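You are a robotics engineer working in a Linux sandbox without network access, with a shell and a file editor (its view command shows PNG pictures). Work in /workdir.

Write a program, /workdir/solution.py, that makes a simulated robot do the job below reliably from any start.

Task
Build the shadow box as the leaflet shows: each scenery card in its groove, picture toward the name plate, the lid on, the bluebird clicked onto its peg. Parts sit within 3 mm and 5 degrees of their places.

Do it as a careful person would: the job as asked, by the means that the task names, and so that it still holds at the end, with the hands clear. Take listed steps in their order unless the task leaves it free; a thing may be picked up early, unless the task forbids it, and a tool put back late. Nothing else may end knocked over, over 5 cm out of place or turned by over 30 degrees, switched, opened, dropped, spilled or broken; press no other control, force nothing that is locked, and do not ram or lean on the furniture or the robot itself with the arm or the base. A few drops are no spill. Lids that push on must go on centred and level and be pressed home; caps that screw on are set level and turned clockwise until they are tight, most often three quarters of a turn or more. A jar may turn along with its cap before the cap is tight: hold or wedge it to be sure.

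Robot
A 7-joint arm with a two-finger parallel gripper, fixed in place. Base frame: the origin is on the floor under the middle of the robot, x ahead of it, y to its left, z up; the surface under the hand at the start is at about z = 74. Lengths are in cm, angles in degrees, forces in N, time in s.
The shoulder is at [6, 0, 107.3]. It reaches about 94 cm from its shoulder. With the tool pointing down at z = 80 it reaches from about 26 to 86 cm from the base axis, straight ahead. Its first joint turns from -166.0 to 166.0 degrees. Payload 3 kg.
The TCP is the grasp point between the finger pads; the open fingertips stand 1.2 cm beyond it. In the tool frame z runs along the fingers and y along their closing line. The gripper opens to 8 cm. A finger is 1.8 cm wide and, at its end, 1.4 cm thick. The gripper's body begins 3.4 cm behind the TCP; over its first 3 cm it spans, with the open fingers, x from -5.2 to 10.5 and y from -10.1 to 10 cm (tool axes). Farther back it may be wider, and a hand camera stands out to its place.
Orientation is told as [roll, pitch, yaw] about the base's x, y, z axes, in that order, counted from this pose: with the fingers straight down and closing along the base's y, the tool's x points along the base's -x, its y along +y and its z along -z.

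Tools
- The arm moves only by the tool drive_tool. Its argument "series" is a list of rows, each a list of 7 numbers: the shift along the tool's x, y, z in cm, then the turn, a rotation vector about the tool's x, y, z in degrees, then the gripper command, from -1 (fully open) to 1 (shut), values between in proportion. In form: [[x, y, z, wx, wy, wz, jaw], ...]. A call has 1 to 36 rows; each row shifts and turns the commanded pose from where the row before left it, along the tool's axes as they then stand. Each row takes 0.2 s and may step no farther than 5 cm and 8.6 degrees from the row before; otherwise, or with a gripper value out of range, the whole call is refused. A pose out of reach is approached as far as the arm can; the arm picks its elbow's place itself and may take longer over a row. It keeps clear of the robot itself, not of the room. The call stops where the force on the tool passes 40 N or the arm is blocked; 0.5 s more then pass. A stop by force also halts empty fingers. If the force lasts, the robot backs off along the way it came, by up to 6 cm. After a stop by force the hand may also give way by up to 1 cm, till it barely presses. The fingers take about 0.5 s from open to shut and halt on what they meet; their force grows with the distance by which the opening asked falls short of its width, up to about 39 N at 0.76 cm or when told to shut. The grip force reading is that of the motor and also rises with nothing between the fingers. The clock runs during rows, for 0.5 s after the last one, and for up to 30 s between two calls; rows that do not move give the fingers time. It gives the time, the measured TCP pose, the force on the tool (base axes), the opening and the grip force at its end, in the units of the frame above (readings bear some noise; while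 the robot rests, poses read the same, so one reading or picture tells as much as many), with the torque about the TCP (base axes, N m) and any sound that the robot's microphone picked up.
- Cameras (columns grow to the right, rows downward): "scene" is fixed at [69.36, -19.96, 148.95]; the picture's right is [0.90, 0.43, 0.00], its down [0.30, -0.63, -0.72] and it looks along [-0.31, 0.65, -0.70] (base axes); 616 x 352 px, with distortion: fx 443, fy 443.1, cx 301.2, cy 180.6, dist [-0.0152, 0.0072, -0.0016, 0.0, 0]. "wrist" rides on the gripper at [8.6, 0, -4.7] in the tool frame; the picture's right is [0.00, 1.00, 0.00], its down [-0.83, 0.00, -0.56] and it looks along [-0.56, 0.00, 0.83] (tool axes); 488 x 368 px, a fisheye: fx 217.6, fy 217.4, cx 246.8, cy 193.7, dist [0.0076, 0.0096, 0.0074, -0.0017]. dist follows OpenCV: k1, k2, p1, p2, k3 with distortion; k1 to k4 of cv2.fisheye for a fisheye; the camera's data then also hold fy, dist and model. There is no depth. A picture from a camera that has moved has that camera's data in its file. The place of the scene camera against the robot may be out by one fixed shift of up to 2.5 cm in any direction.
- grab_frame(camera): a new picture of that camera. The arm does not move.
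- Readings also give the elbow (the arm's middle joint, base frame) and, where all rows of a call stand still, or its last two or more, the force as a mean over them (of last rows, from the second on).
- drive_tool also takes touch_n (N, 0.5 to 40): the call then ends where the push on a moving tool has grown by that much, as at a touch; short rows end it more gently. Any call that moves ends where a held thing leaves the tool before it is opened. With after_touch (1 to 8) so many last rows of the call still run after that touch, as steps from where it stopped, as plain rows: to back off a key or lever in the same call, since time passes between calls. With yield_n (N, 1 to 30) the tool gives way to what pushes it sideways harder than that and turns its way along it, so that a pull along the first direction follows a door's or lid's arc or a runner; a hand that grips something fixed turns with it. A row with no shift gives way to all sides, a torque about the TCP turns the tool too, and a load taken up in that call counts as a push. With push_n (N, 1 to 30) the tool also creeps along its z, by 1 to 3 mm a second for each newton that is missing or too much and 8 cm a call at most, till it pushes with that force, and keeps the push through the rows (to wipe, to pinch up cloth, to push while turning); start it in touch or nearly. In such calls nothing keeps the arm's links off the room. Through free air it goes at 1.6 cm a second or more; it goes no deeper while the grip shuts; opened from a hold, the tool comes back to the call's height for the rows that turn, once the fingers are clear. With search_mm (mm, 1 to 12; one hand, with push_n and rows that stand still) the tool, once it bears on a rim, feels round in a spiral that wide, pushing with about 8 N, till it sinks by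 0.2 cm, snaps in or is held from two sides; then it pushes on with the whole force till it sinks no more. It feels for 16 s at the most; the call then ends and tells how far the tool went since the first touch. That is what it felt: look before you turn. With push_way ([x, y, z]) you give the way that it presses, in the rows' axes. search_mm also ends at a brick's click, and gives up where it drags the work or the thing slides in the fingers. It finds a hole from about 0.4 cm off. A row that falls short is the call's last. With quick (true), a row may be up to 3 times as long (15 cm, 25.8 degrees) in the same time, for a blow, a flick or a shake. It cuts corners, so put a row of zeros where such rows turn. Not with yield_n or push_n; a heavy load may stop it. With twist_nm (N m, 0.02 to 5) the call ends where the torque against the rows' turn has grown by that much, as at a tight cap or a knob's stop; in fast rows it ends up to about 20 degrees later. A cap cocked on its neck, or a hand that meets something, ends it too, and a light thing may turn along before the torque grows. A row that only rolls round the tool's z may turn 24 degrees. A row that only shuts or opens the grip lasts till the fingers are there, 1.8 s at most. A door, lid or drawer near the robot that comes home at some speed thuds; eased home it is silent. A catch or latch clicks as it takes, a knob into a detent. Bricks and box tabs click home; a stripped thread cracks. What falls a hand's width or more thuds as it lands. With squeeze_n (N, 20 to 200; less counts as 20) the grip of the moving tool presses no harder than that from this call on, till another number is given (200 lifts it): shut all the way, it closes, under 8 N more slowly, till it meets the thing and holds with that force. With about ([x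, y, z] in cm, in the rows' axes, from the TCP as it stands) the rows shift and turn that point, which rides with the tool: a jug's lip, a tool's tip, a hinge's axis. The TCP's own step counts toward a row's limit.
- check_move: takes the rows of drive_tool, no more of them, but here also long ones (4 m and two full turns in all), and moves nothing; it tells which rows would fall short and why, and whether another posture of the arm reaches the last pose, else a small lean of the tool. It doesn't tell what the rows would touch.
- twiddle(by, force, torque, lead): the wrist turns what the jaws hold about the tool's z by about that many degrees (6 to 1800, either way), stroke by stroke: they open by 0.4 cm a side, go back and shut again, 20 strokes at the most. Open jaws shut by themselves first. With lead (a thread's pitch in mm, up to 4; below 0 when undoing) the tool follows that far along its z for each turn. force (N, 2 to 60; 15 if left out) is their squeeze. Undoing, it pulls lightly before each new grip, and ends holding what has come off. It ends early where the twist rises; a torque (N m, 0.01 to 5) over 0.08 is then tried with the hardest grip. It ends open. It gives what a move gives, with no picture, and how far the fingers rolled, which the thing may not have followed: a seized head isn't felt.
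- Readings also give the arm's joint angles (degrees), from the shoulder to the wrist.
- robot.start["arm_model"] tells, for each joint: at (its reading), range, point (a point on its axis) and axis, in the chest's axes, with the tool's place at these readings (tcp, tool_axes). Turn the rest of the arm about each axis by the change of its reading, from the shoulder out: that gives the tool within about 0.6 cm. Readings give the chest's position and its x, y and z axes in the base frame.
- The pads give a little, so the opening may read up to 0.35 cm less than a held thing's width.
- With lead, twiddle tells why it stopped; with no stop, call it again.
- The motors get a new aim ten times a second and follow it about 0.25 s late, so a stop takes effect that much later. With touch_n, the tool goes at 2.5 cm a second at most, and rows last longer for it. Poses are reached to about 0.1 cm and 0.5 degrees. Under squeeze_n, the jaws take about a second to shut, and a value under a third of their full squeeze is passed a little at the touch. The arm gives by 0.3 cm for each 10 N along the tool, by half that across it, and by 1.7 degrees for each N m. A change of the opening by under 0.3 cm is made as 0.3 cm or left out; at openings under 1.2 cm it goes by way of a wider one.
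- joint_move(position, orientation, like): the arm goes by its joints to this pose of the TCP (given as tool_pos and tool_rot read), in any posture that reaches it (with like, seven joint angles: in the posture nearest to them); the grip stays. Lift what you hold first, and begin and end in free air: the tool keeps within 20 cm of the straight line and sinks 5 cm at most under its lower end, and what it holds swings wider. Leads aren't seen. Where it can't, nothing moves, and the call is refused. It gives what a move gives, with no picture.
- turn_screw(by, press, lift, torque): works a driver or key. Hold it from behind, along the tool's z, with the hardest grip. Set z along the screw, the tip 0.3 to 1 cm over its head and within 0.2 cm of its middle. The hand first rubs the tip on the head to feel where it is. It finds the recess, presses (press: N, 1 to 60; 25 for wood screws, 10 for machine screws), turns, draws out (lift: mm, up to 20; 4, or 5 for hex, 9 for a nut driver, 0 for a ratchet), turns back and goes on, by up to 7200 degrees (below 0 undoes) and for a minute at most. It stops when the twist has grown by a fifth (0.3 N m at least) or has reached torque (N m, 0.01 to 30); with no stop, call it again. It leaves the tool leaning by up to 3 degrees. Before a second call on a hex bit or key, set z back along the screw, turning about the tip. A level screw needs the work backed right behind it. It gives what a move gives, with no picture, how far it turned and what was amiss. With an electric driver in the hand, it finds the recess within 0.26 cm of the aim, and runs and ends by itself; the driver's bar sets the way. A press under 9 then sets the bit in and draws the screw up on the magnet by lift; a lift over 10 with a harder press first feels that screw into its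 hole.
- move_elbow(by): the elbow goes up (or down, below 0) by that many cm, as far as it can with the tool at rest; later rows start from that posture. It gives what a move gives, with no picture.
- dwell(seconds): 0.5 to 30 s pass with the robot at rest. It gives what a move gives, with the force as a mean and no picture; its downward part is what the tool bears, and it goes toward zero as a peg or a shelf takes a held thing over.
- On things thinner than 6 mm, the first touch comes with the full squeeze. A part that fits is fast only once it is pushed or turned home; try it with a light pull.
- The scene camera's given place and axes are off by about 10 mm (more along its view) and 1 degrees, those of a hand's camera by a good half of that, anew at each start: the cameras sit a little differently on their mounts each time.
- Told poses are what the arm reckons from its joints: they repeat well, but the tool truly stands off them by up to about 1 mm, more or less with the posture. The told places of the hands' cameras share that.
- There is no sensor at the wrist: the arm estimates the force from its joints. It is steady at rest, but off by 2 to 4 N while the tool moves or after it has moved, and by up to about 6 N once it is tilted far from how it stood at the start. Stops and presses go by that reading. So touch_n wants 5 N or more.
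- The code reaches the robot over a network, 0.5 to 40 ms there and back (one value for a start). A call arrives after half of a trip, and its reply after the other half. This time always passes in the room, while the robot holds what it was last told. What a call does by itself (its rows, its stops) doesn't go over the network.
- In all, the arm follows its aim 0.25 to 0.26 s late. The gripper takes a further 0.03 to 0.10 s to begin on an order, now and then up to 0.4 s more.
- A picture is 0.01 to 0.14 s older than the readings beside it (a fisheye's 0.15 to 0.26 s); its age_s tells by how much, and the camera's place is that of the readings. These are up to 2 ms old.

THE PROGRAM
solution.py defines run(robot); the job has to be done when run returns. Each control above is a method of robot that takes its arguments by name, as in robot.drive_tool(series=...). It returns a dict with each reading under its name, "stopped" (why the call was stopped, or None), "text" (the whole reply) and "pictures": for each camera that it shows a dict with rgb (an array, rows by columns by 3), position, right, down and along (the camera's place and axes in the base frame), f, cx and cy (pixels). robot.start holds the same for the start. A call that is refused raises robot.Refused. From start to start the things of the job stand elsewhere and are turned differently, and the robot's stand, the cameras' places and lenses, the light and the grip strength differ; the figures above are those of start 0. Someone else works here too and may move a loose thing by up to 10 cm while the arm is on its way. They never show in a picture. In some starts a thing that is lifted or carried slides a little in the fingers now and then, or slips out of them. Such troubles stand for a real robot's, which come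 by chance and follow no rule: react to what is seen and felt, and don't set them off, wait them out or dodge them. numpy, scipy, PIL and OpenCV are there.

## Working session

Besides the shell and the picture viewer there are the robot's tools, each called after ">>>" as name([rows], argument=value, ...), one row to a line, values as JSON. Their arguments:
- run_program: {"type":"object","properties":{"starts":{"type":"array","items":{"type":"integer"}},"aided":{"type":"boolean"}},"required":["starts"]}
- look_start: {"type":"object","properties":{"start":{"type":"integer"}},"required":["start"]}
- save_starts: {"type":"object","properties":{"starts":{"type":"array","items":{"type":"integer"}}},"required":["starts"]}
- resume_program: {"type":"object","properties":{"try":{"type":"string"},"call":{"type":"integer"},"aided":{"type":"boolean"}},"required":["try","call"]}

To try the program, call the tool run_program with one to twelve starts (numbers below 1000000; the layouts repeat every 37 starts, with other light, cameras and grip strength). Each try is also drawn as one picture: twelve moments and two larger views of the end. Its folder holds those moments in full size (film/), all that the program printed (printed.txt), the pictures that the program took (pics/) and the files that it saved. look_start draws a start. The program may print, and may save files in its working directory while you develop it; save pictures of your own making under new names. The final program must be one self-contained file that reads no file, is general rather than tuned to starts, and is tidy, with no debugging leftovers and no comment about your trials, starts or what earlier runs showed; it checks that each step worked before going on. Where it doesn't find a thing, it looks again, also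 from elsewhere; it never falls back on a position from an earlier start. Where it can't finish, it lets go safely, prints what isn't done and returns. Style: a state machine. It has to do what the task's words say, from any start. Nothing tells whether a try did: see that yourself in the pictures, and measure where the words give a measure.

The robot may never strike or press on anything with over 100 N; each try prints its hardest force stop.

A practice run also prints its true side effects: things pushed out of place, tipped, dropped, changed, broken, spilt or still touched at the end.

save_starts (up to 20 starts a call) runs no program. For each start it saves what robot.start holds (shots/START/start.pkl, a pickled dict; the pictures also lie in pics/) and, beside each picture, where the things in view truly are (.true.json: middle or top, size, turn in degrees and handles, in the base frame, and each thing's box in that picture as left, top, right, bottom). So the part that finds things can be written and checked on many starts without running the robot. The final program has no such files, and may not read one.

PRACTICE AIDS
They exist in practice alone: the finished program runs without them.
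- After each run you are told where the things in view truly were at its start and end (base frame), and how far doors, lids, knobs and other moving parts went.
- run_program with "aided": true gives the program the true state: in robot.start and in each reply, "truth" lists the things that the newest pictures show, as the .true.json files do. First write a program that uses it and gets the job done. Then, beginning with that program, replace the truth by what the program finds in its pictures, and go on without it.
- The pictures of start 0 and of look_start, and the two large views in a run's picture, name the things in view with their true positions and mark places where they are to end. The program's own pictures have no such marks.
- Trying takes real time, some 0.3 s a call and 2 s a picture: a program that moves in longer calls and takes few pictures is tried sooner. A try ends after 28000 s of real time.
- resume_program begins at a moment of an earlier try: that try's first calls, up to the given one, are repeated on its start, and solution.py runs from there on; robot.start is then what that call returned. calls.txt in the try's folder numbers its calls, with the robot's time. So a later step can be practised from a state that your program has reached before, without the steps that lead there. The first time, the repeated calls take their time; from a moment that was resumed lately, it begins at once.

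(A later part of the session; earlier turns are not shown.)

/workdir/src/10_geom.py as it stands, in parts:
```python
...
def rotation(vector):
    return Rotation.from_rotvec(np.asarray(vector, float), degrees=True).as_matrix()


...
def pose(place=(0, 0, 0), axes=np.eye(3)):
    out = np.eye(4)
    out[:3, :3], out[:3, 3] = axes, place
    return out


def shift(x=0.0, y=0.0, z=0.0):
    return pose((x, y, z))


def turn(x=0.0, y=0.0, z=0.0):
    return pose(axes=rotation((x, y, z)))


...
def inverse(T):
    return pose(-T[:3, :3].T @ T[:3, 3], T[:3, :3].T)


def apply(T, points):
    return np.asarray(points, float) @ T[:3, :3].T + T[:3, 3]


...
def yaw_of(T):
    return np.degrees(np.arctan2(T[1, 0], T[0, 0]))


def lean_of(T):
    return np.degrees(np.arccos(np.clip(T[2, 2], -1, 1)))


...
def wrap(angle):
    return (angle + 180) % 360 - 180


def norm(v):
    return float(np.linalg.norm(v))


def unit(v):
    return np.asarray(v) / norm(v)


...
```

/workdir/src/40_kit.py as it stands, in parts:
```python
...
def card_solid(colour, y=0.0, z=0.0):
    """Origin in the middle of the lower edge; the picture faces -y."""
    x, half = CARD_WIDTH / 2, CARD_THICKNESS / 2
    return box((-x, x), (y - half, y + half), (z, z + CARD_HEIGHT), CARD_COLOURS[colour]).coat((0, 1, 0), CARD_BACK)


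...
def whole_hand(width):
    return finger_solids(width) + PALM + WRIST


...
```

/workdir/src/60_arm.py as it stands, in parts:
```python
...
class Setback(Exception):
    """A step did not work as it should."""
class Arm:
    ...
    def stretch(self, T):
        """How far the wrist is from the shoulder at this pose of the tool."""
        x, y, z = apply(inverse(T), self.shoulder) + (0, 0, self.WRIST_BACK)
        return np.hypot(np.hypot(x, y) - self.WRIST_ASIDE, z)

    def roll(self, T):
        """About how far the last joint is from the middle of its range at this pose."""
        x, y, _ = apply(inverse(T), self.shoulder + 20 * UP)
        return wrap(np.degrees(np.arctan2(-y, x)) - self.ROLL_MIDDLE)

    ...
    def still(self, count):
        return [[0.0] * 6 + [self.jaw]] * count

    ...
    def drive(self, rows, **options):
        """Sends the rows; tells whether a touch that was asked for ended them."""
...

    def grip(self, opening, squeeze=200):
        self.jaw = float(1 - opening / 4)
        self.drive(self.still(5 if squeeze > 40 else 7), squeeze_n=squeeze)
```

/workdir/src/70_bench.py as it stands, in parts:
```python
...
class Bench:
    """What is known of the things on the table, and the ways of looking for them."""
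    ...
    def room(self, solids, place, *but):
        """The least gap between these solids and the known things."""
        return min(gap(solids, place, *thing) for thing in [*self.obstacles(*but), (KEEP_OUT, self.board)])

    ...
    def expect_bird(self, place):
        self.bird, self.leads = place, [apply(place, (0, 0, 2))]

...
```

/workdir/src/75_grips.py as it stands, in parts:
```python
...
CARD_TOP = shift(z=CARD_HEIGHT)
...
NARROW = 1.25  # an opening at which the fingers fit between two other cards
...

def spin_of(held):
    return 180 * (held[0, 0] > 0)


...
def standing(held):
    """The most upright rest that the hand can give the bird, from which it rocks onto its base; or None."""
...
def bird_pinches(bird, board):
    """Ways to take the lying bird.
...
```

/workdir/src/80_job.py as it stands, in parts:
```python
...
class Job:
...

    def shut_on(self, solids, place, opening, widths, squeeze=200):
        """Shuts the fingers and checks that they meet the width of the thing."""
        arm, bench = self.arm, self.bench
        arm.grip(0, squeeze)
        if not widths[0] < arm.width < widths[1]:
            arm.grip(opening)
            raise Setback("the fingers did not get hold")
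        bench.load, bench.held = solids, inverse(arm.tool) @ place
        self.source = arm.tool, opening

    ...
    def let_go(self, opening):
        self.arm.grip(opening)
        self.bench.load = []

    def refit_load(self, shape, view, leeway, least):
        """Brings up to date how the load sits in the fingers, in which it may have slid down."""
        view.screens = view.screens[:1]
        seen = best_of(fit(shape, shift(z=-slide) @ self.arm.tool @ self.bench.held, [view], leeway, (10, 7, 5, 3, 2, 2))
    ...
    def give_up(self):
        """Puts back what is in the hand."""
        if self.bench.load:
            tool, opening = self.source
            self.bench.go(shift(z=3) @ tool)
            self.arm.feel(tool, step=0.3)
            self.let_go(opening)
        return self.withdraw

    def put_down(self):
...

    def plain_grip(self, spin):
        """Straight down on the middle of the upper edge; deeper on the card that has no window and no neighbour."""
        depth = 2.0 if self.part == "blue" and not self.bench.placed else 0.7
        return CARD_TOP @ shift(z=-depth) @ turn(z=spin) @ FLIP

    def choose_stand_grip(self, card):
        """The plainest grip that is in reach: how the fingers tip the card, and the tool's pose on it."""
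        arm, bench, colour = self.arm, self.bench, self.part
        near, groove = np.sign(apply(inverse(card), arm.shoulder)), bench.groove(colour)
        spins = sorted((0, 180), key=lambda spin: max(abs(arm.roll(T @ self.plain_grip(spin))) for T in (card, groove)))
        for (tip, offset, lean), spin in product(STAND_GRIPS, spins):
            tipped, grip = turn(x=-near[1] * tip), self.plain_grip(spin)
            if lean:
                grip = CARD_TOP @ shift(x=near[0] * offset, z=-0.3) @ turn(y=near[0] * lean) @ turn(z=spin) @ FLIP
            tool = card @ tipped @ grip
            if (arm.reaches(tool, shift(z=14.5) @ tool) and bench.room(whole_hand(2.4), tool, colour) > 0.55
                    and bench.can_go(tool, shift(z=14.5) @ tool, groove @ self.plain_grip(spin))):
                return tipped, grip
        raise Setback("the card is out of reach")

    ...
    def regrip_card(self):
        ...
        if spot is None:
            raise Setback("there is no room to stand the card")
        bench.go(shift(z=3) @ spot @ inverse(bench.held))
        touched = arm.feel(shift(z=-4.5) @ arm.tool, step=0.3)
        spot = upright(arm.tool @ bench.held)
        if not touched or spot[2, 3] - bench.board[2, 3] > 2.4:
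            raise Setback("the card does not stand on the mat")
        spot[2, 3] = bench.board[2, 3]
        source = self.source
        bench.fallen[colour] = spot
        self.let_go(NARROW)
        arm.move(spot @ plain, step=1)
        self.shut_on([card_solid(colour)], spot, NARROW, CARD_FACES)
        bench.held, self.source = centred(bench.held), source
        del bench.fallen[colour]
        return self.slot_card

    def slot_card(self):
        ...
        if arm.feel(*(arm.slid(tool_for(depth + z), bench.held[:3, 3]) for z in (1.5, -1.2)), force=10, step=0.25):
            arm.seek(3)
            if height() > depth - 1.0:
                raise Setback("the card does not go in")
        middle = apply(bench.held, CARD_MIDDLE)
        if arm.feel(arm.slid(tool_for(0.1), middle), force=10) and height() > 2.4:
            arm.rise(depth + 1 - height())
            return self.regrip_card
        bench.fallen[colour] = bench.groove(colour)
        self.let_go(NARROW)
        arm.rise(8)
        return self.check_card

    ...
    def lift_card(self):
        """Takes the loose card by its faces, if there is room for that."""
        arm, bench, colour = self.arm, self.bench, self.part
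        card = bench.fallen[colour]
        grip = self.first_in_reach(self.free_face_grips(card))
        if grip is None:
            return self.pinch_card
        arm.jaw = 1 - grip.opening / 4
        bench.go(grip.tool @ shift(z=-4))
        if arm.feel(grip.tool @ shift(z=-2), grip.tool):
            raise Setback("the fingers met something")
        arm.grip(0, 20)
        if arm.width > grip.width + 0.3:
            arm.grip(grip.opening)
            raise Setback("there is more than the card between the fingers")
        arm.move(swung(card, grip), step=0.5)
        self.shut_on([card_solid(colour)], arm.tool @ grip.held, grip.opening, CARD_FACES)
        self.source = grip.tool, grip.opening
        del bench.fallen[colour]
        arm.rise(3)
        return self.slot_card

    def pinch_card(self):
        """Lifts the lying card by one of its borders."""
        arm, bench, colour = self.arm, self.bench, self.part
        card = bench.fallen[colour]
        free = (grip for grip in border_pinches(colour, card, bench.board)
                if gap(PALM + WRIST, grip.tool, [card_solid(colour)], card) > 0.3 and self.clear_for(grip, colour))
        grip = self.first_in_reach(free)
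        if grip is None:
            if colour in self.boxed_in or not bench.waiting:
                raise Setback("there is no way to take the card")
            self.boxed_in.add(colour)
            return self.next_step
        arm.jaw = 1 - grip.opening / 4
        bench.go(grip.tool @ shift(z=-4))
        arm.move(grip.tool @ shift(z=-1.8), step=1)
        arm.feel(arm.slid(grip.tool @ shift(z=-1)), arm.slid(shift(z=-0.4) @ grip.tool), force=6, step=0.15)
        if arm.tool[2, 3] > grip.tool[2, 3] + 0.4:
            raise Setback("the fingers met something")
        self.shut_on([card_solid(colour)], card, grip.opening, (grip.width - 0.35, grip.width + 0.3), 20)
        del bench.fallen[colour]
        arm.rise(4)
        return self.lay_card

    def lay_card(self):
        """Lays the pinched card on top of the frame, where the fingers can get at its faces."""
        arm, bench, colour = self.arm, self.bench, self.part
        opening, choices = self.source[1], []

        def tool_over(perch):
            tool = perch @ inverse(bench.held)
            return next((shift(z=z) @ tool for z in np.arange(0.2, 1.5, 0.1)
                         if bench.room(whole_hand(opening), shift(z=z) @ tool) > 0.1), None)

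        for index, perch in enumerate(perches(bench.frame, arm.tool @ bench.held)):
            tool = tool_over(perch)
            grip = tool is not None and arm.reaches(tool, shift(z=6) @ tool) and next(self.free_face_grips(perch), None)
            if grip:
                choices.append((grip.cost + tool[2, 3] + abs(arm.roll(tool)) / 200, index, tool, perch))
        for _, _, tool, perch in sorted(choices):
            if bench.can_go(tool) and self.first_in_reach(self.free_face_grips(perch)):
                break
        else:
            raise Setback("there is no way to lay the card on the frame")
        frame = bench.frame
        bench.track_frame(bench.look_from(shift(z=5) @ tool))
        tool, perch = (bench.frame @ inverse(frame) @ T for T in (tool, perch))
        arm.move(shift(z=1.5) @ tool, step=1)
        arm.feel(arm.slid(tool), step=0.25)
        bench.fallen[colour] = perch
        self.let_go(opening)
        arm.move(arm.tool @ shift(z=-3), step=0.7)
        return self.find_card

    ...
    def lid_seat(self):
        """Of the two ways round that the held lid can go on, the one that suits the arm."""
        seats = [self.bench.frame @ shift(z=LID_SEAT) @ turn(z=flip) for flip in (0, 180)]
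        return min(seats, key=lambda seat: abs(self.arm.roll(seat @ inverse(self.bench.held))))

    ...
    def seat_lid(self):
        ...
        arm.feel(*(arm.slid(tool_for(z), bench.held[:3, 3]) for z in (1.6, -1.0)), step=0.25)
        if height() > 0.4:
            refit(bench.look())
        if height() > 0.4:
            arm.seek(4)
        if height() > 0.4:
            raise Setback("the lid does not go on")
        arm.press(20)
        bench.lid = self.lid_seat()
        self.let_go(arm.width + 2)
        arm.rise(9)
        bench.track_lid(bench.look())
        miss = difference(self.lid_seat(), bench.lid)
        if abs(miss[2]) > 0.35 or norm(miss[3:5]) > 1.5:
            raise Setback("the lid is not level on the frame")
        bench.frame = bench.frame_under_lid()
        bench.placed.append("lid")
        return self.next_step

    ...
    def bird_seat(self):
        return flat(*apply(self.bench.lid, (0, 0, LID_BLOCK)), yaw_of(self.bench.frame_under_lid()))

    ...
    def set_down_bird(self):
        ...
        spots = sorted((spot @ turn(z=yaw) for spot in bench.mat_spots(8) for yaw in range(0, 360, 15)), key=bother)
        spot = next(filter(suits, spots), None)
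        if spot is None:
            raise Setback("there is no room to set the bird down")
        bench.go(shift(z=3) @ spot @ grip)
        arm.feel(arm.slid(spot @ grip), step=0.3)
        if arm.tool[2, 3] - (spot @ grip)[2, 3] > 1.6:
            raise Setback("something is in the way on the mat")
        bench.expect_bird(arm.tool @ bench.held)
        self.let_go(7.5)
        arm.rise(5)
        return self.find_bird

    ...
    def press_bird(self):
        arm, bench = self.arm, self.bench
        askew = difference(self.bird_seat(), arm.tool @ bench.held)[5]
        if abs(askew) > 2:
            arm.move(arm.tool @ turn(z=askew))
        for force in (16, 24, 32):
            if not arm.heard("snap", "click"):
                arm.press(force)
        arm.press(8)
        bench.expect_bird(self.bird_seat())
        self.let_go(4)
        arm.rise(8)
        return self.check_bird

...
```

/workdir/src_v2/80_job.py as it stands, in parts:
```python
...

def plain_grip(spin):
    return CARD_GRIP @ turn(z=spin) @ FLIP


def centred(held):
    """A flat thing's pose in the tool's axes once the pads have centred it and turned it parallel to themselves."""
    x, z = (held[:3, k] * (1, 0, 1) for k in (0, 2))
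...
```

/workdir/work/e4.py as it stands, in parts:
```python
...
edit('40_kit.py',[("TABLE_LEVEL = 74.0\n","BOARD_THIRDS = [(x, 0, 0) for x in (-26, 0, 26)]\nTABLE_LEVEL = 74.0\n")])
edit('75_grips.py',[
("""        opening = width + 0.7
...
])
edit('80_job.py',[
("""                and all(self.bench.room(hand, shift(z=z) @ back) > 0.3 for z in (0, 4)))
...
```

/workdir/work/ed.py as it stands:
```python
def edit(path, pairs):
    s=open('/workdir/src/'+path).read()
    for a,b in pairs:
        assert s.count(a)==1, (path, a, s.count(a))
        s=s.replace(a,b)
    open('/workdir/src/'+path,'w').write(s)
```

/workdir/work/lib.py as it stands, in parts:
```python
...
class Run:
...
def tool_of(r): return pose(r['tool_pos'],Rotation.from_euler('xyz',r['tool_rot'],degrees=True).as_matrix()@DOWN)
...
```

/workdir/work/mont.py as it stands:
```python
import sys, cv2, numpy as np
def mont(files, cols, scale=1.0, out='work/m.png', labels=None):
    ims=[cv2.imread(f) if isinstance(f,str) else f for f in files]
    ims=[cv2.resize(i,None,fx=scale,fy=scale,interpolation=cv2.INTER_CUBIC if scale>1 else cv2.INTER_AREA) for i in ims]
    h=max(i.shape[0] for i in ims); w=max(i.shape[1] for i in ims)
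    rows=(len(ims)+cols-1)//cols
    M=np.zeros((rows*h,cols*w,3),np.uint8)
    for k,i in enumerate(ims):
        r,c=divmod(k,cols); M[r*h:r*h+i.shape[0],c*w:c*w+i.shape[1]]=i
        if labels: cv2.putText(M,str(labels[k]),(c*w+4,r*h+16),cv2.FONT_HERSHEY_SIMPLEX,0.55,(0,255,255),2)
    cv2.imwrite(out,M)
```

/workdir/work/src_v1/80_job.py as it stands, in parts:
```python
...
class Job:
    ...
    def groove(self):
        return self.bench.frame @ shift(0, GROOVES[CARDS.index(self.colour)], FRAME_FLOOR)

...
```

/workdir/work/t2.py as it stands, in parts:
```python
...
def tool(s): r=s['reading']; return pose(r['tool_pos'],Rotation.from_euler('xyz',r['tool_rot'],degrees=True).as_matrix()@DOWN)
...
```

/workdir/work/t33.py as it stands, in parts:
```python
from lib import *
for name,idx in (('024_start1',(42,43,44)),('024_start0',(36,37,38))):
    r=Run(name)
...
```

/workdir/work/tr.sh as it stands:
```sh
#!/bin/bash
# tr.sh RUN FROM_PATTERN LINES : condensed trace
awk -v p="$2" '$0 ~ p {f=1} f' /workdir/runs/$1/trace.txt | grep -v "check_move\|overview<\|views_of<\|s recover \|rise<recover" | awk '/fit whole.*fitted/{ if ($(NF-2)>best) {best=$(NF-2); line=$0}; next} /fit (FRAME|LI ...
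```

```bash
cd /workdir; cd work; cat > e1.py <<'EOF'
from ed import edit
edit('80_job.py',[('''    def shut_on(self, solids, place, opening, widths, squeeze=200):
        """Shuts the fingers and checks that they meet the width of the thing."""
        arm, bench = self.arm, self.bench
        arm.grip(0, squeeze)
        if not widths[0] < arm.width < widths[1]:
''','''    def shut_on(self, solids, place, opening, widths, firmly=True):
        """Shuts the fingers, gently at first, and checks that they meet the width of the thing."""
        arm, bench = self.arm, self.bench
        arm.grip(0, gently=True)
        if firmly and widths[0] < arm.width < widths[1]:
            arm.grip(0)
        if not widths[0] < arm.width < widths[1]:
'''),
('''        self.arm.grip(opening)
        self.bench.load = []
''','''        self.arm.grip(opening)
        if self.arm.width < opening - 0.5:
            self.arm.grip(0, gently=True)
            raise Setback("the fingers do not open")
        self.bench.load = []
'''),
('''    def plain_grip(self, spin):
        """Straight down on the middle of the upper edge; deeper on the card that has no window and no neighbour."""
        depth = 2.0 if self.part == "blue" and not self.bench.placed else 0.7
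        return CARD_TOP @ shift(z=-depth) @ turn(z=spin) @ FLIP

''',''),
('''        arm.grip(0, 20)
''','''        arm.grip(0, gently=True)
'''),
('''(grip.width - 0.35, grip.width + 0.3), 20)''','''(grip.width - 0.35, grip.width + 0.3), firmly=False)'''),
('''        source = self.source
        bench.fallen[colour] = spot
        self.let_go(NARROW)
''','''        source = self.source
        self.let_go(NARROW)
        bench.fallen[colour] = spot
'''),
('''        bench.fallen[colour] = bench.groove(colour)
        self.let_go(NARROW)
''','''        self.let_go(NARROW)
        bench.fallen[colour] = bench.groove(colour)
'''),
('''        bench.fallen[colour] = perch
        self.let_go(opening)
''','''        self.let_go(opening)
        bench.fallen[colour] = perch
'''),
('''        bench.lid = self.lid_seat()
        self.let_go(arm.width + 2)
''','''        self.let_go(arm.width + 2)
        bench.lid = self.lid_seat()
'''),
('''        bench.expect_bird(arm.tool @ bench.held)
        self.let_go(7.5)
''','''        self.let_go(7.5)
        bench.expect_bird(arm.tool @ bench.held)
'''),
('''        bench.expect_bird(self.bird_seat())
        self.let_go(4)
''','''        self.let_go(4)
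        bench.expect_bird(self.bird_seat())
'''),
])
s=open('/workdir/src/80_job.py').read().replace('self.plain_grip(','plain_grip('); open('/workdir/src/80_job.py','w').write(s)
edit('75_grips.py',[('''def spin_of(held):''','''def plain_grip(spin):
    """Straight down on the middle of a card's upper edge."""
    return CARD_TOP @ shift(z=-0.7) @ turn(z=spin) @ FLIP


def spin_of(held):''')])
edit('60_arm.py',[('''    def grip(self, opening, squeeze=200):
        self.jaw = float(1 - opening / 4)
        self.drive(self.still(5 if squeeze > 40 else 7), squeeze_n=squeeze)
''','''    def grip(self, opening, gently=False):
        self.jaw = float(1 - opening / 4)
        self.drive(self.still(7 if gently else 5), squeeze_n=20 if gently else 200)
''')])
EOF
python3 e1.py; ./tr.sh 024_start6 "find_bird bird" 75 | grep -v "fit BIRD.*fit_bird"
```

```text
== [24] find_bird bird @172
#173 274s look_at_bird<search_bird<find_bird 15r  p[49.16, -39.5, 91.07] r[0.0, -21.1, 6.0] F[1.1, -1.0, 0.3] w7.99 q7 -84.1  
#175 277s look_at_bird<search_bird<find_bird 14r  p[56.99, -34.8, 90.94] r[-0.4, 15.0, 50.6] F[1.3, -0.1, 0.4] w7.99 q7 -74.5  
== [25] pinch_bird bird @176
#178 284s pinch_bird 27r  p[53.88, -39.02, 81.48] r[-0.1, 36.1, -72.9] F[0.1, -1.1, -0.1] w7.99 q7 13.2  
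  fit BIRD v[53] pinch_bird at [ 53.   -36.26  76.06] yaw 16.86 lean 98.89 moved [-0.02  0.01  0.05  0.89 -0.2  -0.41] score 0.87 n 322
#180 286s take<pinch_bird 4r  p[53.85, -39.04, 79.59] r[0.1, 35.7, -72.8] F[0.9, -0.8, 0.4] w7.5 q7 12.7  
#181 288s feel<take<pinch_bird 7r {t: 8.0} p[53.96, -39.08, 76.54] r[0.1, 35.7, -72.7] F[1.3, -1.4, 1.0] w7.5 q7 12.3  
#182 289s grip<shut_on<take 5r {sq: 200} p[53.95, -39.07, 76.53] r[0.1, 35.7, -72.8] F[0.7, -1.0, 1.0] w4.69 q7 12.3  
#183 291s rise<pinch_bird 6r  p[53.92, -39.12, 80.6] r[0.1, 35.7, -72.8] F[0.7, -1.2, 0.1] w4.69 q7 13.1  
== [26] set_down_bird bird @183
  fit BIRD v[54] refit_load<set_down_bird at [ 53.02 -36.25  80.2 ] yaw 17.87 lean 99.28 moved [ 0.02  0.08 -0.02  1.14  0.91  0.48] score 0.86 n 277
  fit BIRD v[54] refit_load<set_down_bird at [ 53.02 -36.25  80.19] yaw 17.87 lean 99.25 moved [ 0.04  0.66 -0.1   1.12  0.92  0.54] score 0.85 n 277
  fit BIRD v[54] refit_load<set_down_bird at [ 53.02 -36.26  80.17] yaw 17.87 lean 99.13 moved [ 0.05  1.23 -0.18  0.99  0.93  0.58] score 0.86 n 277
#186 298s set_down_bird 31r  p[60.75, -30.14, 79.63] r[0.1, 35.7, 57.8] F[1.4, -1.3, 0.9] w4.69 q7 -55.2  
#187 301s feel<set_down_bird 11r {t: 8.0} p[60.75, -30.17, 76.57] r[0.1, 35.7, 57.8] F[2.0, -1.5, -0.1] w4.69 q7 -53.9  
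#188 303s grip<let_go<set_down_bird 5r {sq: 200} p[60.75, -30.18, 76.57] r[0.1, 35.7, 57.8] F[2.0, -1.5, 0.0] w7.49 q7 -53.9  
#189 304s rise<set_down_bird 7r  p[60.78, -30.11, 81.6] r[0.1, 35.7, 57.8] F[1.4, -1.6, 0.2] w7.49 q7 -55.9  
== [27] find_bird bird @189
#190 309s look_at_bird<search_bird<find_bird 18r  p[55.55, -32.31, 91.06] r[-0.2, -21.1, 15.4] F[0.8, -1.3, 0.1] w7.99 q7 -82.4  
#192 312s look_at_bird<search_bird<find_bird 14r  p[62.75, -26.6, 91.0] r[-0.2, 14.9, 60.1] F[2.3, -1.5, -1.1] w7.99 q7 -73.4  
== [28] pinch_bird bird @193
#195 321s pinch_bird 34r  p[60.65, -30.24, 81.4] r[-0.1, -27.8, -121.1] F[2.3, -1.1, 0.3] w7.99 q7 102.7  
  fit BIRD v[57] pinch_bird at [ 59.15 -32.81  76.17] yaw 148.16 lean 99.68 moved [ 0.    0.12 -0.08  0.52 -0.89 -0.92] score 0.81 n 277
#197 322s take<pinch_bird 4r  p[60.77, -30.15, 79.53] r[0.4, -28.0, -121.4] F[0.7, 0.0, 0.1] w7.49 q7 103.4  
#198 324s feel<take<pinch_bird 7r {t: 8.0} p[60.71, -30.21, 76.86] r[0.4, -28.0, -121.3] F[1.2, -1.0, 0.8] w7.49 q7 103.8 stopped in row 7: the arm was blocked (forearm on something outside); the comm
!! SETBACK pinch_bird bird stopped in row 7: the arm was blocked (forearm on something outside); the commanded pose is now the measured one
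bird: stopped in row 7: the arm was blocked (forearm on something outside); the commanded pose is now the measured one
== [29] recover bird @198
  fit BOARD v[58, 59, 60] fitted<track_board<recover at [63.8  -2.59 74.77] yaw -91.61 lean 0.20 moved [-0.03  0.02 -0.04 -0.07  0.19 -0.06] score 0.97 n 1632
== [30] find_bird bird @207
#208 347s look_at_bird<search_bird<find_bird 20r  p[55.62, -31.79, 91.0] r[0.1, -21.1, 15.8] F[0.6, -1.1, 0.5] w7.99 q7 -86.3  
#210 351s look_at_bird<search_bird<find_bird 14r  p[62.76, -26.11, 90.85] r[-0.2, 15.1, 60.4] F[0.7, 0.6, 0.4] w7.99 q7 -78.0  
== [31] pinch_bird bird @211
#213 360s pinch_bird 34r  p[60.74, -30.21, 81.46] r[-0.1, -27.8, -121.2] F[2.6, -0.8, 0.3] w7.99 q7 90.6  
  fit BIRD v[63] pinch_bird at [ 59.17 -32.81  76.21] yaw 148.08 lean 99.66 moved [ 0.01  0.11 -0.07  0.35 -0.8  -0.68] score 0.80 n 277
#215 361s take<pinch_bird 4r  p[60.77, -30.12, 79.51] r[0.4, -27.9, -121.4] F[0.5, -1.7, 0.2] w7.49 q7 91.3  
#216 363s feel<take<pinch_bird 7r {t: 8.0} p[61.11, -30.54, 77.76] r[1.5, -27.5, -122.1] F[1.6, -0.3, -1.3] w7.49 q7 91.7 stopped in row 7: the arm was blocked (forearm on something outside); the comm
!! SETBACK pinch_bird bird stopped in row 7: the arm was blocked (forearm on something outside); the commanded pose is now the measured one
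bird: stopped in row 7: the arm was blocked (forearm on something outside); the commanded pose is now the measured one
== [32] recover bird @216
  fit BOARD v[64, 65, 66] fitted<track_board<recover at [63.8  -2.59 74.82] yaw -91.60 lean 0.07 moved [ 0.    0.    0.05 -0.02  0.06  0.01] score 0.98 n 1474
== [33] find_bird bird @226
#227 389s look_at_bird<search_bird<find_bird 19r  p[58.49, -24.22, 90.21] r[0.0, 21.4, 105.3] F[1.7, 0.7, 1.0] w7.99 q7 -102.4  
#229 392s look_at_bird<search_bird<find_bird 14r  p[55.14, -31.41, 90.96] r[-15.3, -14.8, 62.5] F[0.9, -0.9, -0.2] w7.99 q7 -128.1  
== [34] pinch_bird bird @230
#232 397s pinch_bird 16r  p[60.75, -30.16, 81.47] r[0.0, 35.9, 58.6] F[1.5, -0.4, 0.3] w7.99 q7 -59.0  
  fit BIRD v[69] pinch_bird at [ 59.19 -32.75  76.05] yaw 148.28 lean 98.82 moved [-0.03  0.    0.    0.27 -0.33 -0.16] score 0.86 n 323
#234 399s take<pinch_bird 4r  p[60.73, -30.21, 79.55] r[0.0, 35.9, 58.6] F[2.7, -0.2, 0.4] w7.49 q7 -58.2  
#235 401s feel<take<pinch_bird 7r {t: 8.0} p[60.79, -30.23, 76.65] r[0.0, 35.9, 58.6] F[1.2, 0.4, 0.6] w7.49 q7 -57.1 stopped in row 7: the arm was blocked; the commanded pose is now the measured one 
!! SETBACK pinch_bird bird stopped in row 7: the arm was blocked; the commanded pose is now the measured one
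bird: stopped in row 7: the arm was blocked; the commanded pose is now the measured one
== [35] recover bird @235
  fit BOARD v[70, 71, 72] fitted<track_board<recover at [63.81 -2.62 74.76] yaw -91.62 lean 0.16 moved [ 0.02  0.01 -0.06 -0.08  0.14 -0.02] score 0.99 n 1456
== [36] find_bird bird @244
#245 424s look_at_bird<search_bird<find_bird 21r  p[55.45, -31.86, 91.12] r[-0.2, -21.1, 15.4] F[-0.2, 0.1, 0.2] w7.99 q7 -89.6  
#247 427s look_at_bird<search_bird<find_bird 14r  p[62.78, -26.08, 90.88] r[0.0, 14.9, 60.6] F[2.4, -1.0, 1.0] w7.99 q7 -85.5  
```

View /workdir/runs/024_start6/film.png

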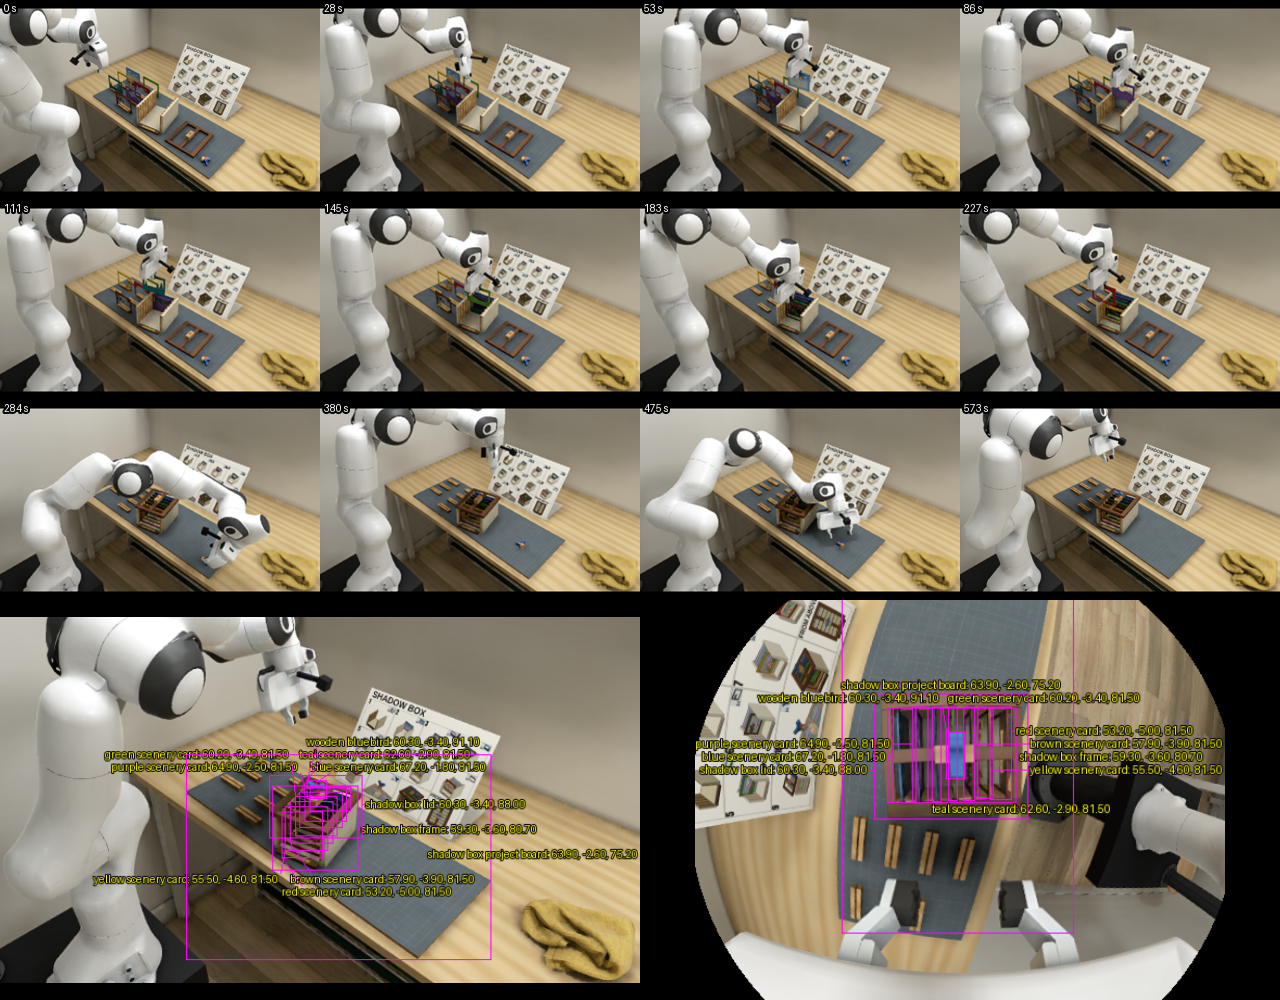

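```bash
cd /workdir/work; cat > t34.py <<'EOF'
from lib import *
def joints(r,q):
    M=r.L['start']['arm_model']; P=np.array(M['point'],float); A=np.array(M['axis'],float); T=np.eye(4); out=[]; ax=[]
    for k in range(7):
        out.append(apply(T,P[k])+r.L['start']['chest position']); ax.append(T[:3,:3]@A[k])
        T=T@pose(P[k])@pose(axes=rotation(A[k]*(q[k]-M['at'][k])))@pose(-P[k])
    return np.array(out),np.array(ax)
if __name__=='__main__':
    r=Run('024_start6'); print({k:np.round(v,1).tolist() for k,v in r.L['start']['arm_model'].items()})
    lid=r.V[-1]['lid']; fr=r.V[-1]['frame']; pts=np.vstack([apply(lid,LID.spots),apply(fr,FRAME.spots)])
    class R: start=r.L['start']
    arm=Arm(R)
    for i,(n,k,out,w) in enumerate(r.C):
        if n=='drive_tool' and i>172 and ('feel' in w or out['stopped']) and 'peg' not in w:
            J,A=joints(r,out['joint angles']); T=tool_of(out); W=J[5]; E=J[3]
            d=unit(E-W); t=np.clip((pts-W)@d,0,39); D=np.linalg.norm(pts-W-t[:,None]*d,axis=1); j=D.argmin()
            x,y,_=apply(inverse(T),arm.shoulder+20*UP); est=apply(T,(*(8.8*unit((x,y))),-20.7))
            print(i+1,w[:24],'W',W,'est err',round(norm(est-W),1),'E',E,'dist',D[j].round(1),'along',t[j].round(1),'side',((pts[j]-W)@A[5]).round(1),(out['stopped'] or '')[18:50])
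    for name in ('024_start4','024_start6','024_start12','024_start13','023_start7'):
        r=Run(name); R.start=r.L['start']; arm=Arm(R); e=[]
        for n,k,out,w in r.C:
            if n=='drive_tool':
                J,A=joints(r,out['joint angles']); T=tool_of(out); x,y,_=apply(inverse(T),arm.shoulder+20*UP); est=apply(T,(*(8.8*unit((x,y))),-20.7))
                S=arm.shoulder; W=J[5]; u=unit(W-S); up=unit(UP-u*u[2]); v=J[3]-S; v-=u*(v@u)
                e.append((norm(est-W),np.degrees(np.arctan2(np.cross(up,v)@u,up@v)),np.degrees(np.arcsin(unit(J[3]-W)[2]))))
        print(name,np.percentile(e,[0,5,50,95,100],axis=0).T)
EOF
python3 t34.py
```

```text
Traceback (most recent call last):
  File "/workdir/work/t34.py", line 9, in <module>
    r=Run('024_start6'); print({k:np.round(v,1).tolist() for k,v in r.L['start']['arm_model'].items()})
                                  ~~~~~~~~^^^^^
numpy._core._exceptions._UFuncOutputCastingError: Cannot cast ufunc 'multiply' output from dtype('float64') to dtype('bool') with casting rule 'same_kind'
```

```bash
cd /workdir/work; for s in 4 12 13; do echo; echo START $s; ./tr.sh 024_start$s "find_bird bird" 400 | grep -v "fit BIRD.*fit_bird\|look_at_bird\|fit BOARD" | sed -e 's/F\[.*\] w/w/' | cut -c1-170 | awk '/find_bird/{n++} {print}' | grep -B14 -A6 "SETBACK"; done
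```

```text
START 4
== [30] find_bird bird @204
== [31] pinch_bird bird @208
#210 336s pinch_bird 24r  p[63.8, 18.0, 81.3] r[0.0, -0.1, -3.0] w8.0 q7 20.7  
  fit BIRD v[56] pinch_bird at [64.32 19.26 76.35] yaw -3.13 lean 112.11 moved [ 0.01  0.07  0.02 -0.02  0.15  0.24] score 0.84 n 285
#212 337s take<pinch_bird 4r  p[63.77, 17.97, 79.29] r[0.1, -0.2, -3.5] w6.6 q7 21.1  
#213 339s feel<take<pinch_bird 6r {t: 8.0} p[63.82, 17.98, 76.34] r[0.1, -0.2, -3.5] w6.6 q7 21.1  
#214 340s grip<shut_on<take 5r {sq: 200} p[63.81, 17.98, 76.35] r[0.1, -0.2, -3.5] w3.33 q7 21.1  
#215 342s rise<pinch_bird 6r  p[63.81, 17.96, 80.31] r[0.1, -0.2, -3.5] w3.3 q7 21.0  
== [32] set_down_bird bird @215
  fit BIRD v[57] refit_load<set_down_bird at [64.33 19.24 80.29] yaw -0.27 lean 109.49 moved [ 0.02  0.03 -0.03 -3.53  3.67  1.59] score 0.72 n 223
  fit BIRD v[57] refit_load<set_down_bird at [64.18 19.36 79.98] yaw -6.39 lean 107.92 moved [-0.2   0.21 -0.23 -4.14 -0.45  7.87] score 0.29 n 232
  fit BIRD v[57] refit_load<set_down_bird at [64.09 19.68 79.13] yaw -0.43 lean 110.85 moved [-0.25 -0.15 -0.42 -1.98  2.75 -0.31] score 0.23 n 238
#218 345s set_down_bird 16r  p[61.81, 28.01, 95.75] r[-0.5, -0.1, 20.6] w0.0 q7 8.5 stopped in row 9: the held thing left the tool; the commanded pose is now the measured
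!! SETBACK set_down_bird bird stopped in row 9: the held thing left the tool; the commanded pose is now the measured one
bird: stopped in row 9: the held thing left the tool; the commanded pose is now the measured one
== [33] recover bird @218
== [34] find_bird bird @227
== [35] pinch_bird bird @231
#233 372s pinch_bird 19r  p[55.73, 23.32, 81.62] r[0.0, -28.2, 45.8] w8.0 q7 -118.5  
  fit BIRD v[63] pinch_bird at [57.77 25.38 76.22] yaw 136.06 lean 99.84 moved [-0.02 -0.08 -0.04 -0.73 -0.33  0.08] score 0.86 n 277

START 12
#205 364s set_down_bird 23r  p[66.95, 8.68, 81.61] r[2.0, 59.4, -88.2] w4.65 q7 33.7  
#206 367s feel<set_down_bird 11r {t: 8.0} p[66.98, 8.56, 78.45] r[2.0, 59.4, -88.2] w4.65 q7 31.8  
#207 368s grip<let_go<set_down_bird 5r {sq: 200} p[66.98, 8.56, 78.44] r[2.0, 59.4, -88.3] w7.47 q7 31.8  
#208 370s rise<set_down_bird 7r  p[66.98, 8.56, 83.45] r[2.0, 59.4, -88.3] w7.47 q7 35.0  
== [30] find_bird bird @208
== [31] pick_bird bird @212
#213 386s pick_bird 32r  p[67.02, 8.6, 82.38] r[0.0, 0.1, 179.8] w7.97 q7 -172.9  
  fit BIRD v[61] pick_bird at [67.02  8.55 74.91] yaw 179.63 lean 0.03 moved [ 0.04  0.03  0.02  0.01  0.03 -0.08] score 0.72 n 182
#215 388s take<pick_bird 4r  p[66.97, 8.5, 80.44] r[0.0, -0.4, 179.8] w3.97 q7 -173.0  
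#216 390s feel<take<pick_bird 7r {t: 8.0} p[67.0, 8.62, 77.45] r[0.0, -0.4, 179.8] w3.97 q7 -172.7  
#217 391s grip<shut_on<take 5r {sq: 200} p[67.0, 8.63, 77.45] r[0.0, -0.4, 179.8] w1.4 q7 -172.7  
#218 393s rise<pick_bird 6r  p[67.07, 8.61, 80.43] r[0.0, -0.4, 179.8] w1.4 q7 -172.4  
== [32] peg_bird bird @218
#219 394s peg_bird 29r  p[66.95, 8.63, 93.81] r[0.0, -0.4, 179.8] w0.0 q7 -172.3 stopped in row 5: the held thing left the tool; the commanded pose is now the measured on
!! SETBACK peg_bird bird stopped in row 5: the held thing left the tool; the commanded pose is now the measured one
bird: stopped in row 5: the held thing left the tool; the commanded pose is now the measured one
== [33] recover bird @219
== [34] find_bird bird @228
== [35] pick_bird bird @232
#233 424s pick_bird 21r  p[66.9, 8.66, 82.52] r[0.2, 0.0, 179.2] w8.0 q7 -172.3  
  fit BIRD v[67] pick_bird at [66.93  8.61 74.96] yaw 179.09 lean 0.03 moved [ 0.02  0.04  0.   -0.    0.03 -0.04] score 0.69 n 182

START 13
#229 390s set_down_bird 4r  p[56.95, 28.71, 81.33] r[-3.1, 58.5, -63.2] w4.69 q7 36.9  
#230 393s feel<set_down_bird 11r {t: 8.0} p[57.05, 28.74, 78.35] r[-3.1, 58.5, -63.2] w4.69 q7 35.3  
#231 395s grip<let_go<set_down_bird 5r {sq: 200} p[57.05, 28.74, 78.35] r[-3.1, 58.5, -63.2] w7.49 q7 35.3  
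#232 397s rise<set_down_bird 7r  p[56.99, 28.75, 83.38] r[-3.1, 58.5, -63.2] w7.49 q7 38.1  
== [36] find_bird bird @232
== [37] pick_bird bird @236
#237 408s pick_bird 11r  p[56.73, 29.71, 82.42] r[0.1, -0.2, 29.7] w7.98 q7 1.2  
  fit BIRD v[61] pick_bird at [56.61 29.58 74.94] yaw -151.13 lean 0.02 moved [ 0.14  0.05  0.03  0.    0.01 -0.85] score 0.79 n 163
#239 410s take<pick_bird 4r  p[56.51, 29.58, 80.47] r[0.1, -0.1, 28.6] w3.99 q7 2.2  
#240 412s feel<take<pick_bird 7r {t: 8.0} p[56.62, 29.55, 77.51] r[0.1, -0.1, 28.6] w3.99 q7 2.2  
#241 414s grip<shut_on<take 5r {sq: 200} p[56.62, 29.55, 77.51] r[0.1, -0.1, 28.6] w1.36 q7 2.2  
#242 415s rise<pick_bird 6r  p[56.57, 29.54, 80.47] r[0.1, -0.1, 28.6] w1.36 q7 2.2  
== [38] peg_bird bird @242
#243 417s peg_bird 29r  p[55.94, 31.6, 95.98] r[-0.4, 0.3, 36.1] w0.0 q7 -2.6 stopped in row 7: the held thing left the tool; the commanded pose is now the measured one H
!! SETBACK peg_bird bird stopped in row 7: the held thing left the tool; the commanded pose is now the measured one
bird: stopped in row 7: the held thing left the tool; the commanded pose is now the measured one
== [39] recover bird @243
== [40] find_bird bird @252
== [41] pinch_bird bird @256
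#258 444s pinch_bird 19r  p[61.89, 28.18, 81.5] r[-0.3, -27.9, 173.1] w7.94 q7 -150.2  
  fit BIRD v[67] pinch_bird at [58.93 28.47 76.23] yaw -96.93 lean 99.89 moved [ 0.06 -0.03 -0.02 -1.26 -0.16 -1.62] score 0.80 n 277
```

```bash
cd /workdir/work; sed -i "s/print({k:np.round(v,1).tolist() for k,v in r.L\['start'\]\['arm_model'\].items()})/print(r.L['start']['arm_model'])/" t34.py; python3 t34.py
```

```text
{'at': [31.02, -17.5, 0.59, 143.42, 0.24, 54.13, 31.5], 'range': [[-164.0, 164.0], [-99.0, 99.0], [-164.0, 164.0], [6.0, 174.0], [-164.0, 164.0], [-33.0, 179.0], [-209.0, 119.0]], 'point': [[6.0, 0.0, 0.0], [6.0, 0.0, 0.0], [-2.14, -4.9, 30.14], [4.56, -0.77, 32.62], [35.2, 18.01, 16.77], [35.2, 18.01, 16.77], [42.7, 22.6, 6.06]], 'axis': [[0.0, 0.0, 1.0], [-0.5153, 0.857, 0.0], [-0.2576, -0.1549, 0.9537], [-0.5237, 0.8519, -0.0031], [0.6908, 0.4226, -0.5867], [-0.5216, 0.8532, 0.0003], [-0.0009, -0.0002, -1.0]], 'slides': [False, False, False, False, False, False, False], 'tcp': [42.69, 22.6, -3.94], 'tool_axes': [[-1.0, 0.001, 0.0009], [0.001, 1.0, -0.0002], [-0.0009, -0.0002, -1.0]]}
181 feel<take<pinch_bird W [ 53.64 -44.54  98.35] est err 2.0 E [ 31.84 -17.6  116.83] dist 28.7 along 16.2 side 12.3 
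187 feel<set_down_bird W [ 58.98 -19.77  96.35] est err 1.3 E [ 34.23  -4.93 123.01] dist 11.8 along 0.0 side 10.8 
198 feel<take<pinch_bird W [ 57.44 -18.95  96.12] est err 1.4 E [ 35.25   0.72 121.87] dist 10.9 along 0.0 side 9.0 the arm was blocked (forearm on 
216 feel<take<pinch_bird W [ 58.12 -17.81  96.04] est err 3.2 E [ 36.05   5.08 119.1 ] dist 10.4 along 0.0 side 7.6 the arm was blocked (forearm on 
235 feel<take<pinch_bird W [ 58.84 -19.3   96.25] est err 0.9 E [ 34.63  -3.29 122.71] dist 11.4 along 0.0 side 10.4 the arm was blocked; the command
253 feel<take<pinch_bird W [ 59.1  -16.38  96.08] est err 5.1 E [ 36.34   9.98 114.25] dist 9.9 along 0.0 side 6.0 the arm was blocked (forearm on 
271 feel<take<pinch_bird W [ 59.05 -16.85  96.99] est err 1.9 E [ 35.76   4.99 119.86] dist 10.9 along 0.0 side 8.9 the arm was blocked; the command
290 feel<take<pinch_bird W [ 61.4  -19.88  96.53] est err 4.0 E [ 29.28 -19.65 119.14] dist 12.4 along 0.0 side 10.5 
296 feel<set_down_bird W [ 43.82 -39.31  93.23] est err 4.3 E [  9.98 -32.11 111.82] dist 28.1 along 0.0 side 15.7 
306 feel<take<pick_bird W [ 50.63 -31.79  98.16] est err 3.9 E [ 21.9  -23.43 123.61] dist 21.5 along 0.0 side 18.4 
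316 press<press_bird W [ 52.38  -6.04 112.81] est err 4.8 E [ 19.69 -17.05 131.58] dist 23.9 along 0.0 side -0.1 the force on the tool changed by
317 press<press_bird W [ 52.47  -6.25 112.63] est err 4.9 E [ 19.76 -17.23 131.42] dist 23.8 along 0.0 side 0.0  the force on the tool changed b
318 press<press_bird W [ 52.45  -6.33 112.63] est err 5.0 E [ 19.73 -17.25 131.42] dist 23.8 along 0.0 side 0.1 the force on the tool changed by
024_start4 [[ 0.03  0.14  1.75  3.06 12.95]
 [-5.14  0.09 10.23 24.98 26.69]
 [11.74 18.29 33.08 51.71 54.83]]
024_start6 [[  0.01   0.04   0.73   4.87   5.66]
 [-57.73 -39.39   0.1   34.34  61.26]
 [ 10.07  14.89  32.9   46.96  50.77]]
024_start12 [[  0.02   0.04   0.61   3.55   5.67]
 [-33.52 -12.89  -0.05  15.64  21.42]
 [ 11.77  18.78  33.57  47.37  61.35]]
024_start13 [[ 0.03  0.12  1.1   2.34  3.26]
 [-7.82 -2.88  7.85 19.44 23.  ]
 [ 0.29 10.18 26.3  46.86 50.57]]
023_start7 [[  0.03   0.09   2.31   8.84  15.76]
 [-31.58 -22.84   5.35  42.92  54.76]
 [  2.53  12.27  31.24  59.06  63.31]]
```

```bash
cd /workdir/work; cat > t35.py <<'EOF'
from t34 import *
def job_at(r,k):
    name,n,blob=r.L['states'][k]; snap=pickle.loads(blob)
    job=Job.__new__(Job); arm=Arm.__new__(Arm); bench=Bench.__new__(Bench)
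    vars(job).update(snap['job'],arm=arm,bench=bench); vars(arm).update(snap['arm'],reading=[c[2] for c in r.C[:n] if 'joint angles' in c[2]][-1]); vars(bench).update(snap['bench'],arm=arm)
    L=snap['load']; bench.load=[] if not L else [card_solid(L)] if L in CARDS else LID.solids if L=='lid' else BIRD.solids
    arm.manages=lambda poses: True
    return job
if __name__=='__main__':
    for name in ('024_start6','024_start12','024_start13','024_start0'):
        r=Run(name); a=[]
        for n,k,out,w in r.C:
            if n=='drive_tool':
                J,A=joints(r,out['joint angles']); T=tool_of(out); x,y,_=apply(inverse(T),J[0]+20*UP); c=apply(inverse(T),J[5]+4*A[5]); a.append(wrap(np.degrees(np.arctan2(c[1],c[0])-np.arctan2(y,x))))
        print(name,np.percentile(a,[0,5,50,95,100]))
        k=[s[0] for s in r.L['states']].index('pinch_bird'); job=job_at(r,k); arm,bench=job.arm,job.bench
        print(' bird',apply(inverse(bench.board),bench.bird[:3,3]),yaw_of(bench.bird),lean_of(bench.bird))
        for g in bird_pinches(bench.bird,bench.board):
            if standing(g.held) is not None:
                print('  ',round(g.cost,1),round(lean_of(g.tool@FLIP)),'room',np.round([bench.room(whole_hand(g.opening),shift(z=z)@g.tool,'bird') for z in (0,5,10)],1),'roll',round(arm.roll(g.tool)),'stretch',round(arm.stretch(g.tool)))
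        n=r.L['states'][k][1]
        for c in r.C[n:n+4]:
            if c[0]=='check_move': print('  ',c[2]['text'][:250])
EOF
python3 t35.py; grep -n "whole_hand" ../src/7*.py ../src/80*.py | cut -c1-170
```

```text
024_start6 [-13.    -4.31  24.02  45.51  58.27]
 bird [33.87 -9.86  1.25] 16.992985305640552 97.99743107081589
   -7.3 22 room [1.8 3.6 7. ] roll -108 stretch 61
   -7.6 28 room [0.9 2.8 5.6] roll -109 stretch 63
   -7.2 36 room [ 4.5  7.4 10. ] roll 71 stretch 65
   -7.6 44 room [2.6 6.  9.3] roll 70 stretch 68
   every row is in reach
024_start12 [ 6.37  9.49 24.41 47.85 62.27]
 bird [ 25.89 -15.88   0.96] -115.66085429209924 101.62352519377843
   -7.0 28 room [-2.6 -3.4  0.5] roll 117 stretch 35
   -6.9 44 room [-2.6 -3.1  0.3] roll -30 stretch 35
   every row is in reach
024_start13 [10.49 12.95 18.4  39.71 45.75]
 bird [36.76  4.77  1.35] 50.61442986982705 99.14398121886225
   -7.3 22 room [-1.1  2.1  6.1] roll -83 stretch 71
   -7.6 28 room [-2.2  0.6  4.9] roll -85 stretch 72
   -7.5 44 room [0.8 4.2 8.2] roll 92 stretch 76
   every row is in reach
024_start0 [-1.37  1.14 21.86 46.14 62.14]
 bird [ 18.28 -15.14   1.25] 47.452581868093255 99.9598940432282
   -7.2 22 room [10.   9.8  9.8] roll -93 stretch 38
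   -7.5 28 room [10. 10. 10.] roll -95 stretch 40
   -7.5 44 room [ 9.4 10.  10. ] roll 80 stretch 44
   every row is in reach
../src/70_bench.py:84:        hull = np.vstack([corners_of(whole_hand(8)), (0, 0, 3), *(apply(self.held, s.corners) for s in self.load)])
../src/70_bench.py:95:        return any(gap(whole_hand(8), T, KEEP_OUT, self.board) < -1 for T in route[len(route) // 3:])
../src/70_bench.py:177:            tool = next((T for T in tools if self.room(whole_hand(8), T) > 2 and self.can_go(T)), None)
../src/70_bench.py:338:        tools = [T for T in tools if self.arm.reaches(T) and self.room(whole_hand(8), T, "bird") > 2
../src/80_job.py:97:        hand, back = whole_hand(grip.opening), grip.tool @ shift(z=-4)
../src/80_job.py:196:            if (arm.reaches(tool, shift(z=14.5) @ tool) and bench.room(whole_hand(2.4), tool, colour) > 0.55
../src/80_job.py:244:                    and bench.room(bench.load, spot) > 2.5 and all(bench.room(whole_hand(NARROW), T) > 1.5 for T in tools)
../src/80_job.py:344:                and self.clear_for(grip, colour) and bench.room(whole_hand(0.2), swung(card, grip), colour) > 0.2)
../src/80_job.py:399:                         if bench.room(whole_hand(opening), shift(z=z) @ tool) > 0.1), None)
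../src/80_job.py:437:                room = min(bench.room(whole_hand(width + 2.4), shift(z=z) @ tool, "lid") for z in (0, 5))
../src/80_job.py:507:            room = min(bench.room(whole_hand(grip.opening), shift(z=z) @ grip.tool, "bird") for z in (0, 5, 10))
../src/80_job.py:541:                    and bench.room(whole_hand(7.5), spot @ grip) > 1.5 and bench.can_go(spot @ grip))
../src/80_job.py:562:        if bench.room(whole_hand(4), bird @ grip, "bird") < 0.5:
```

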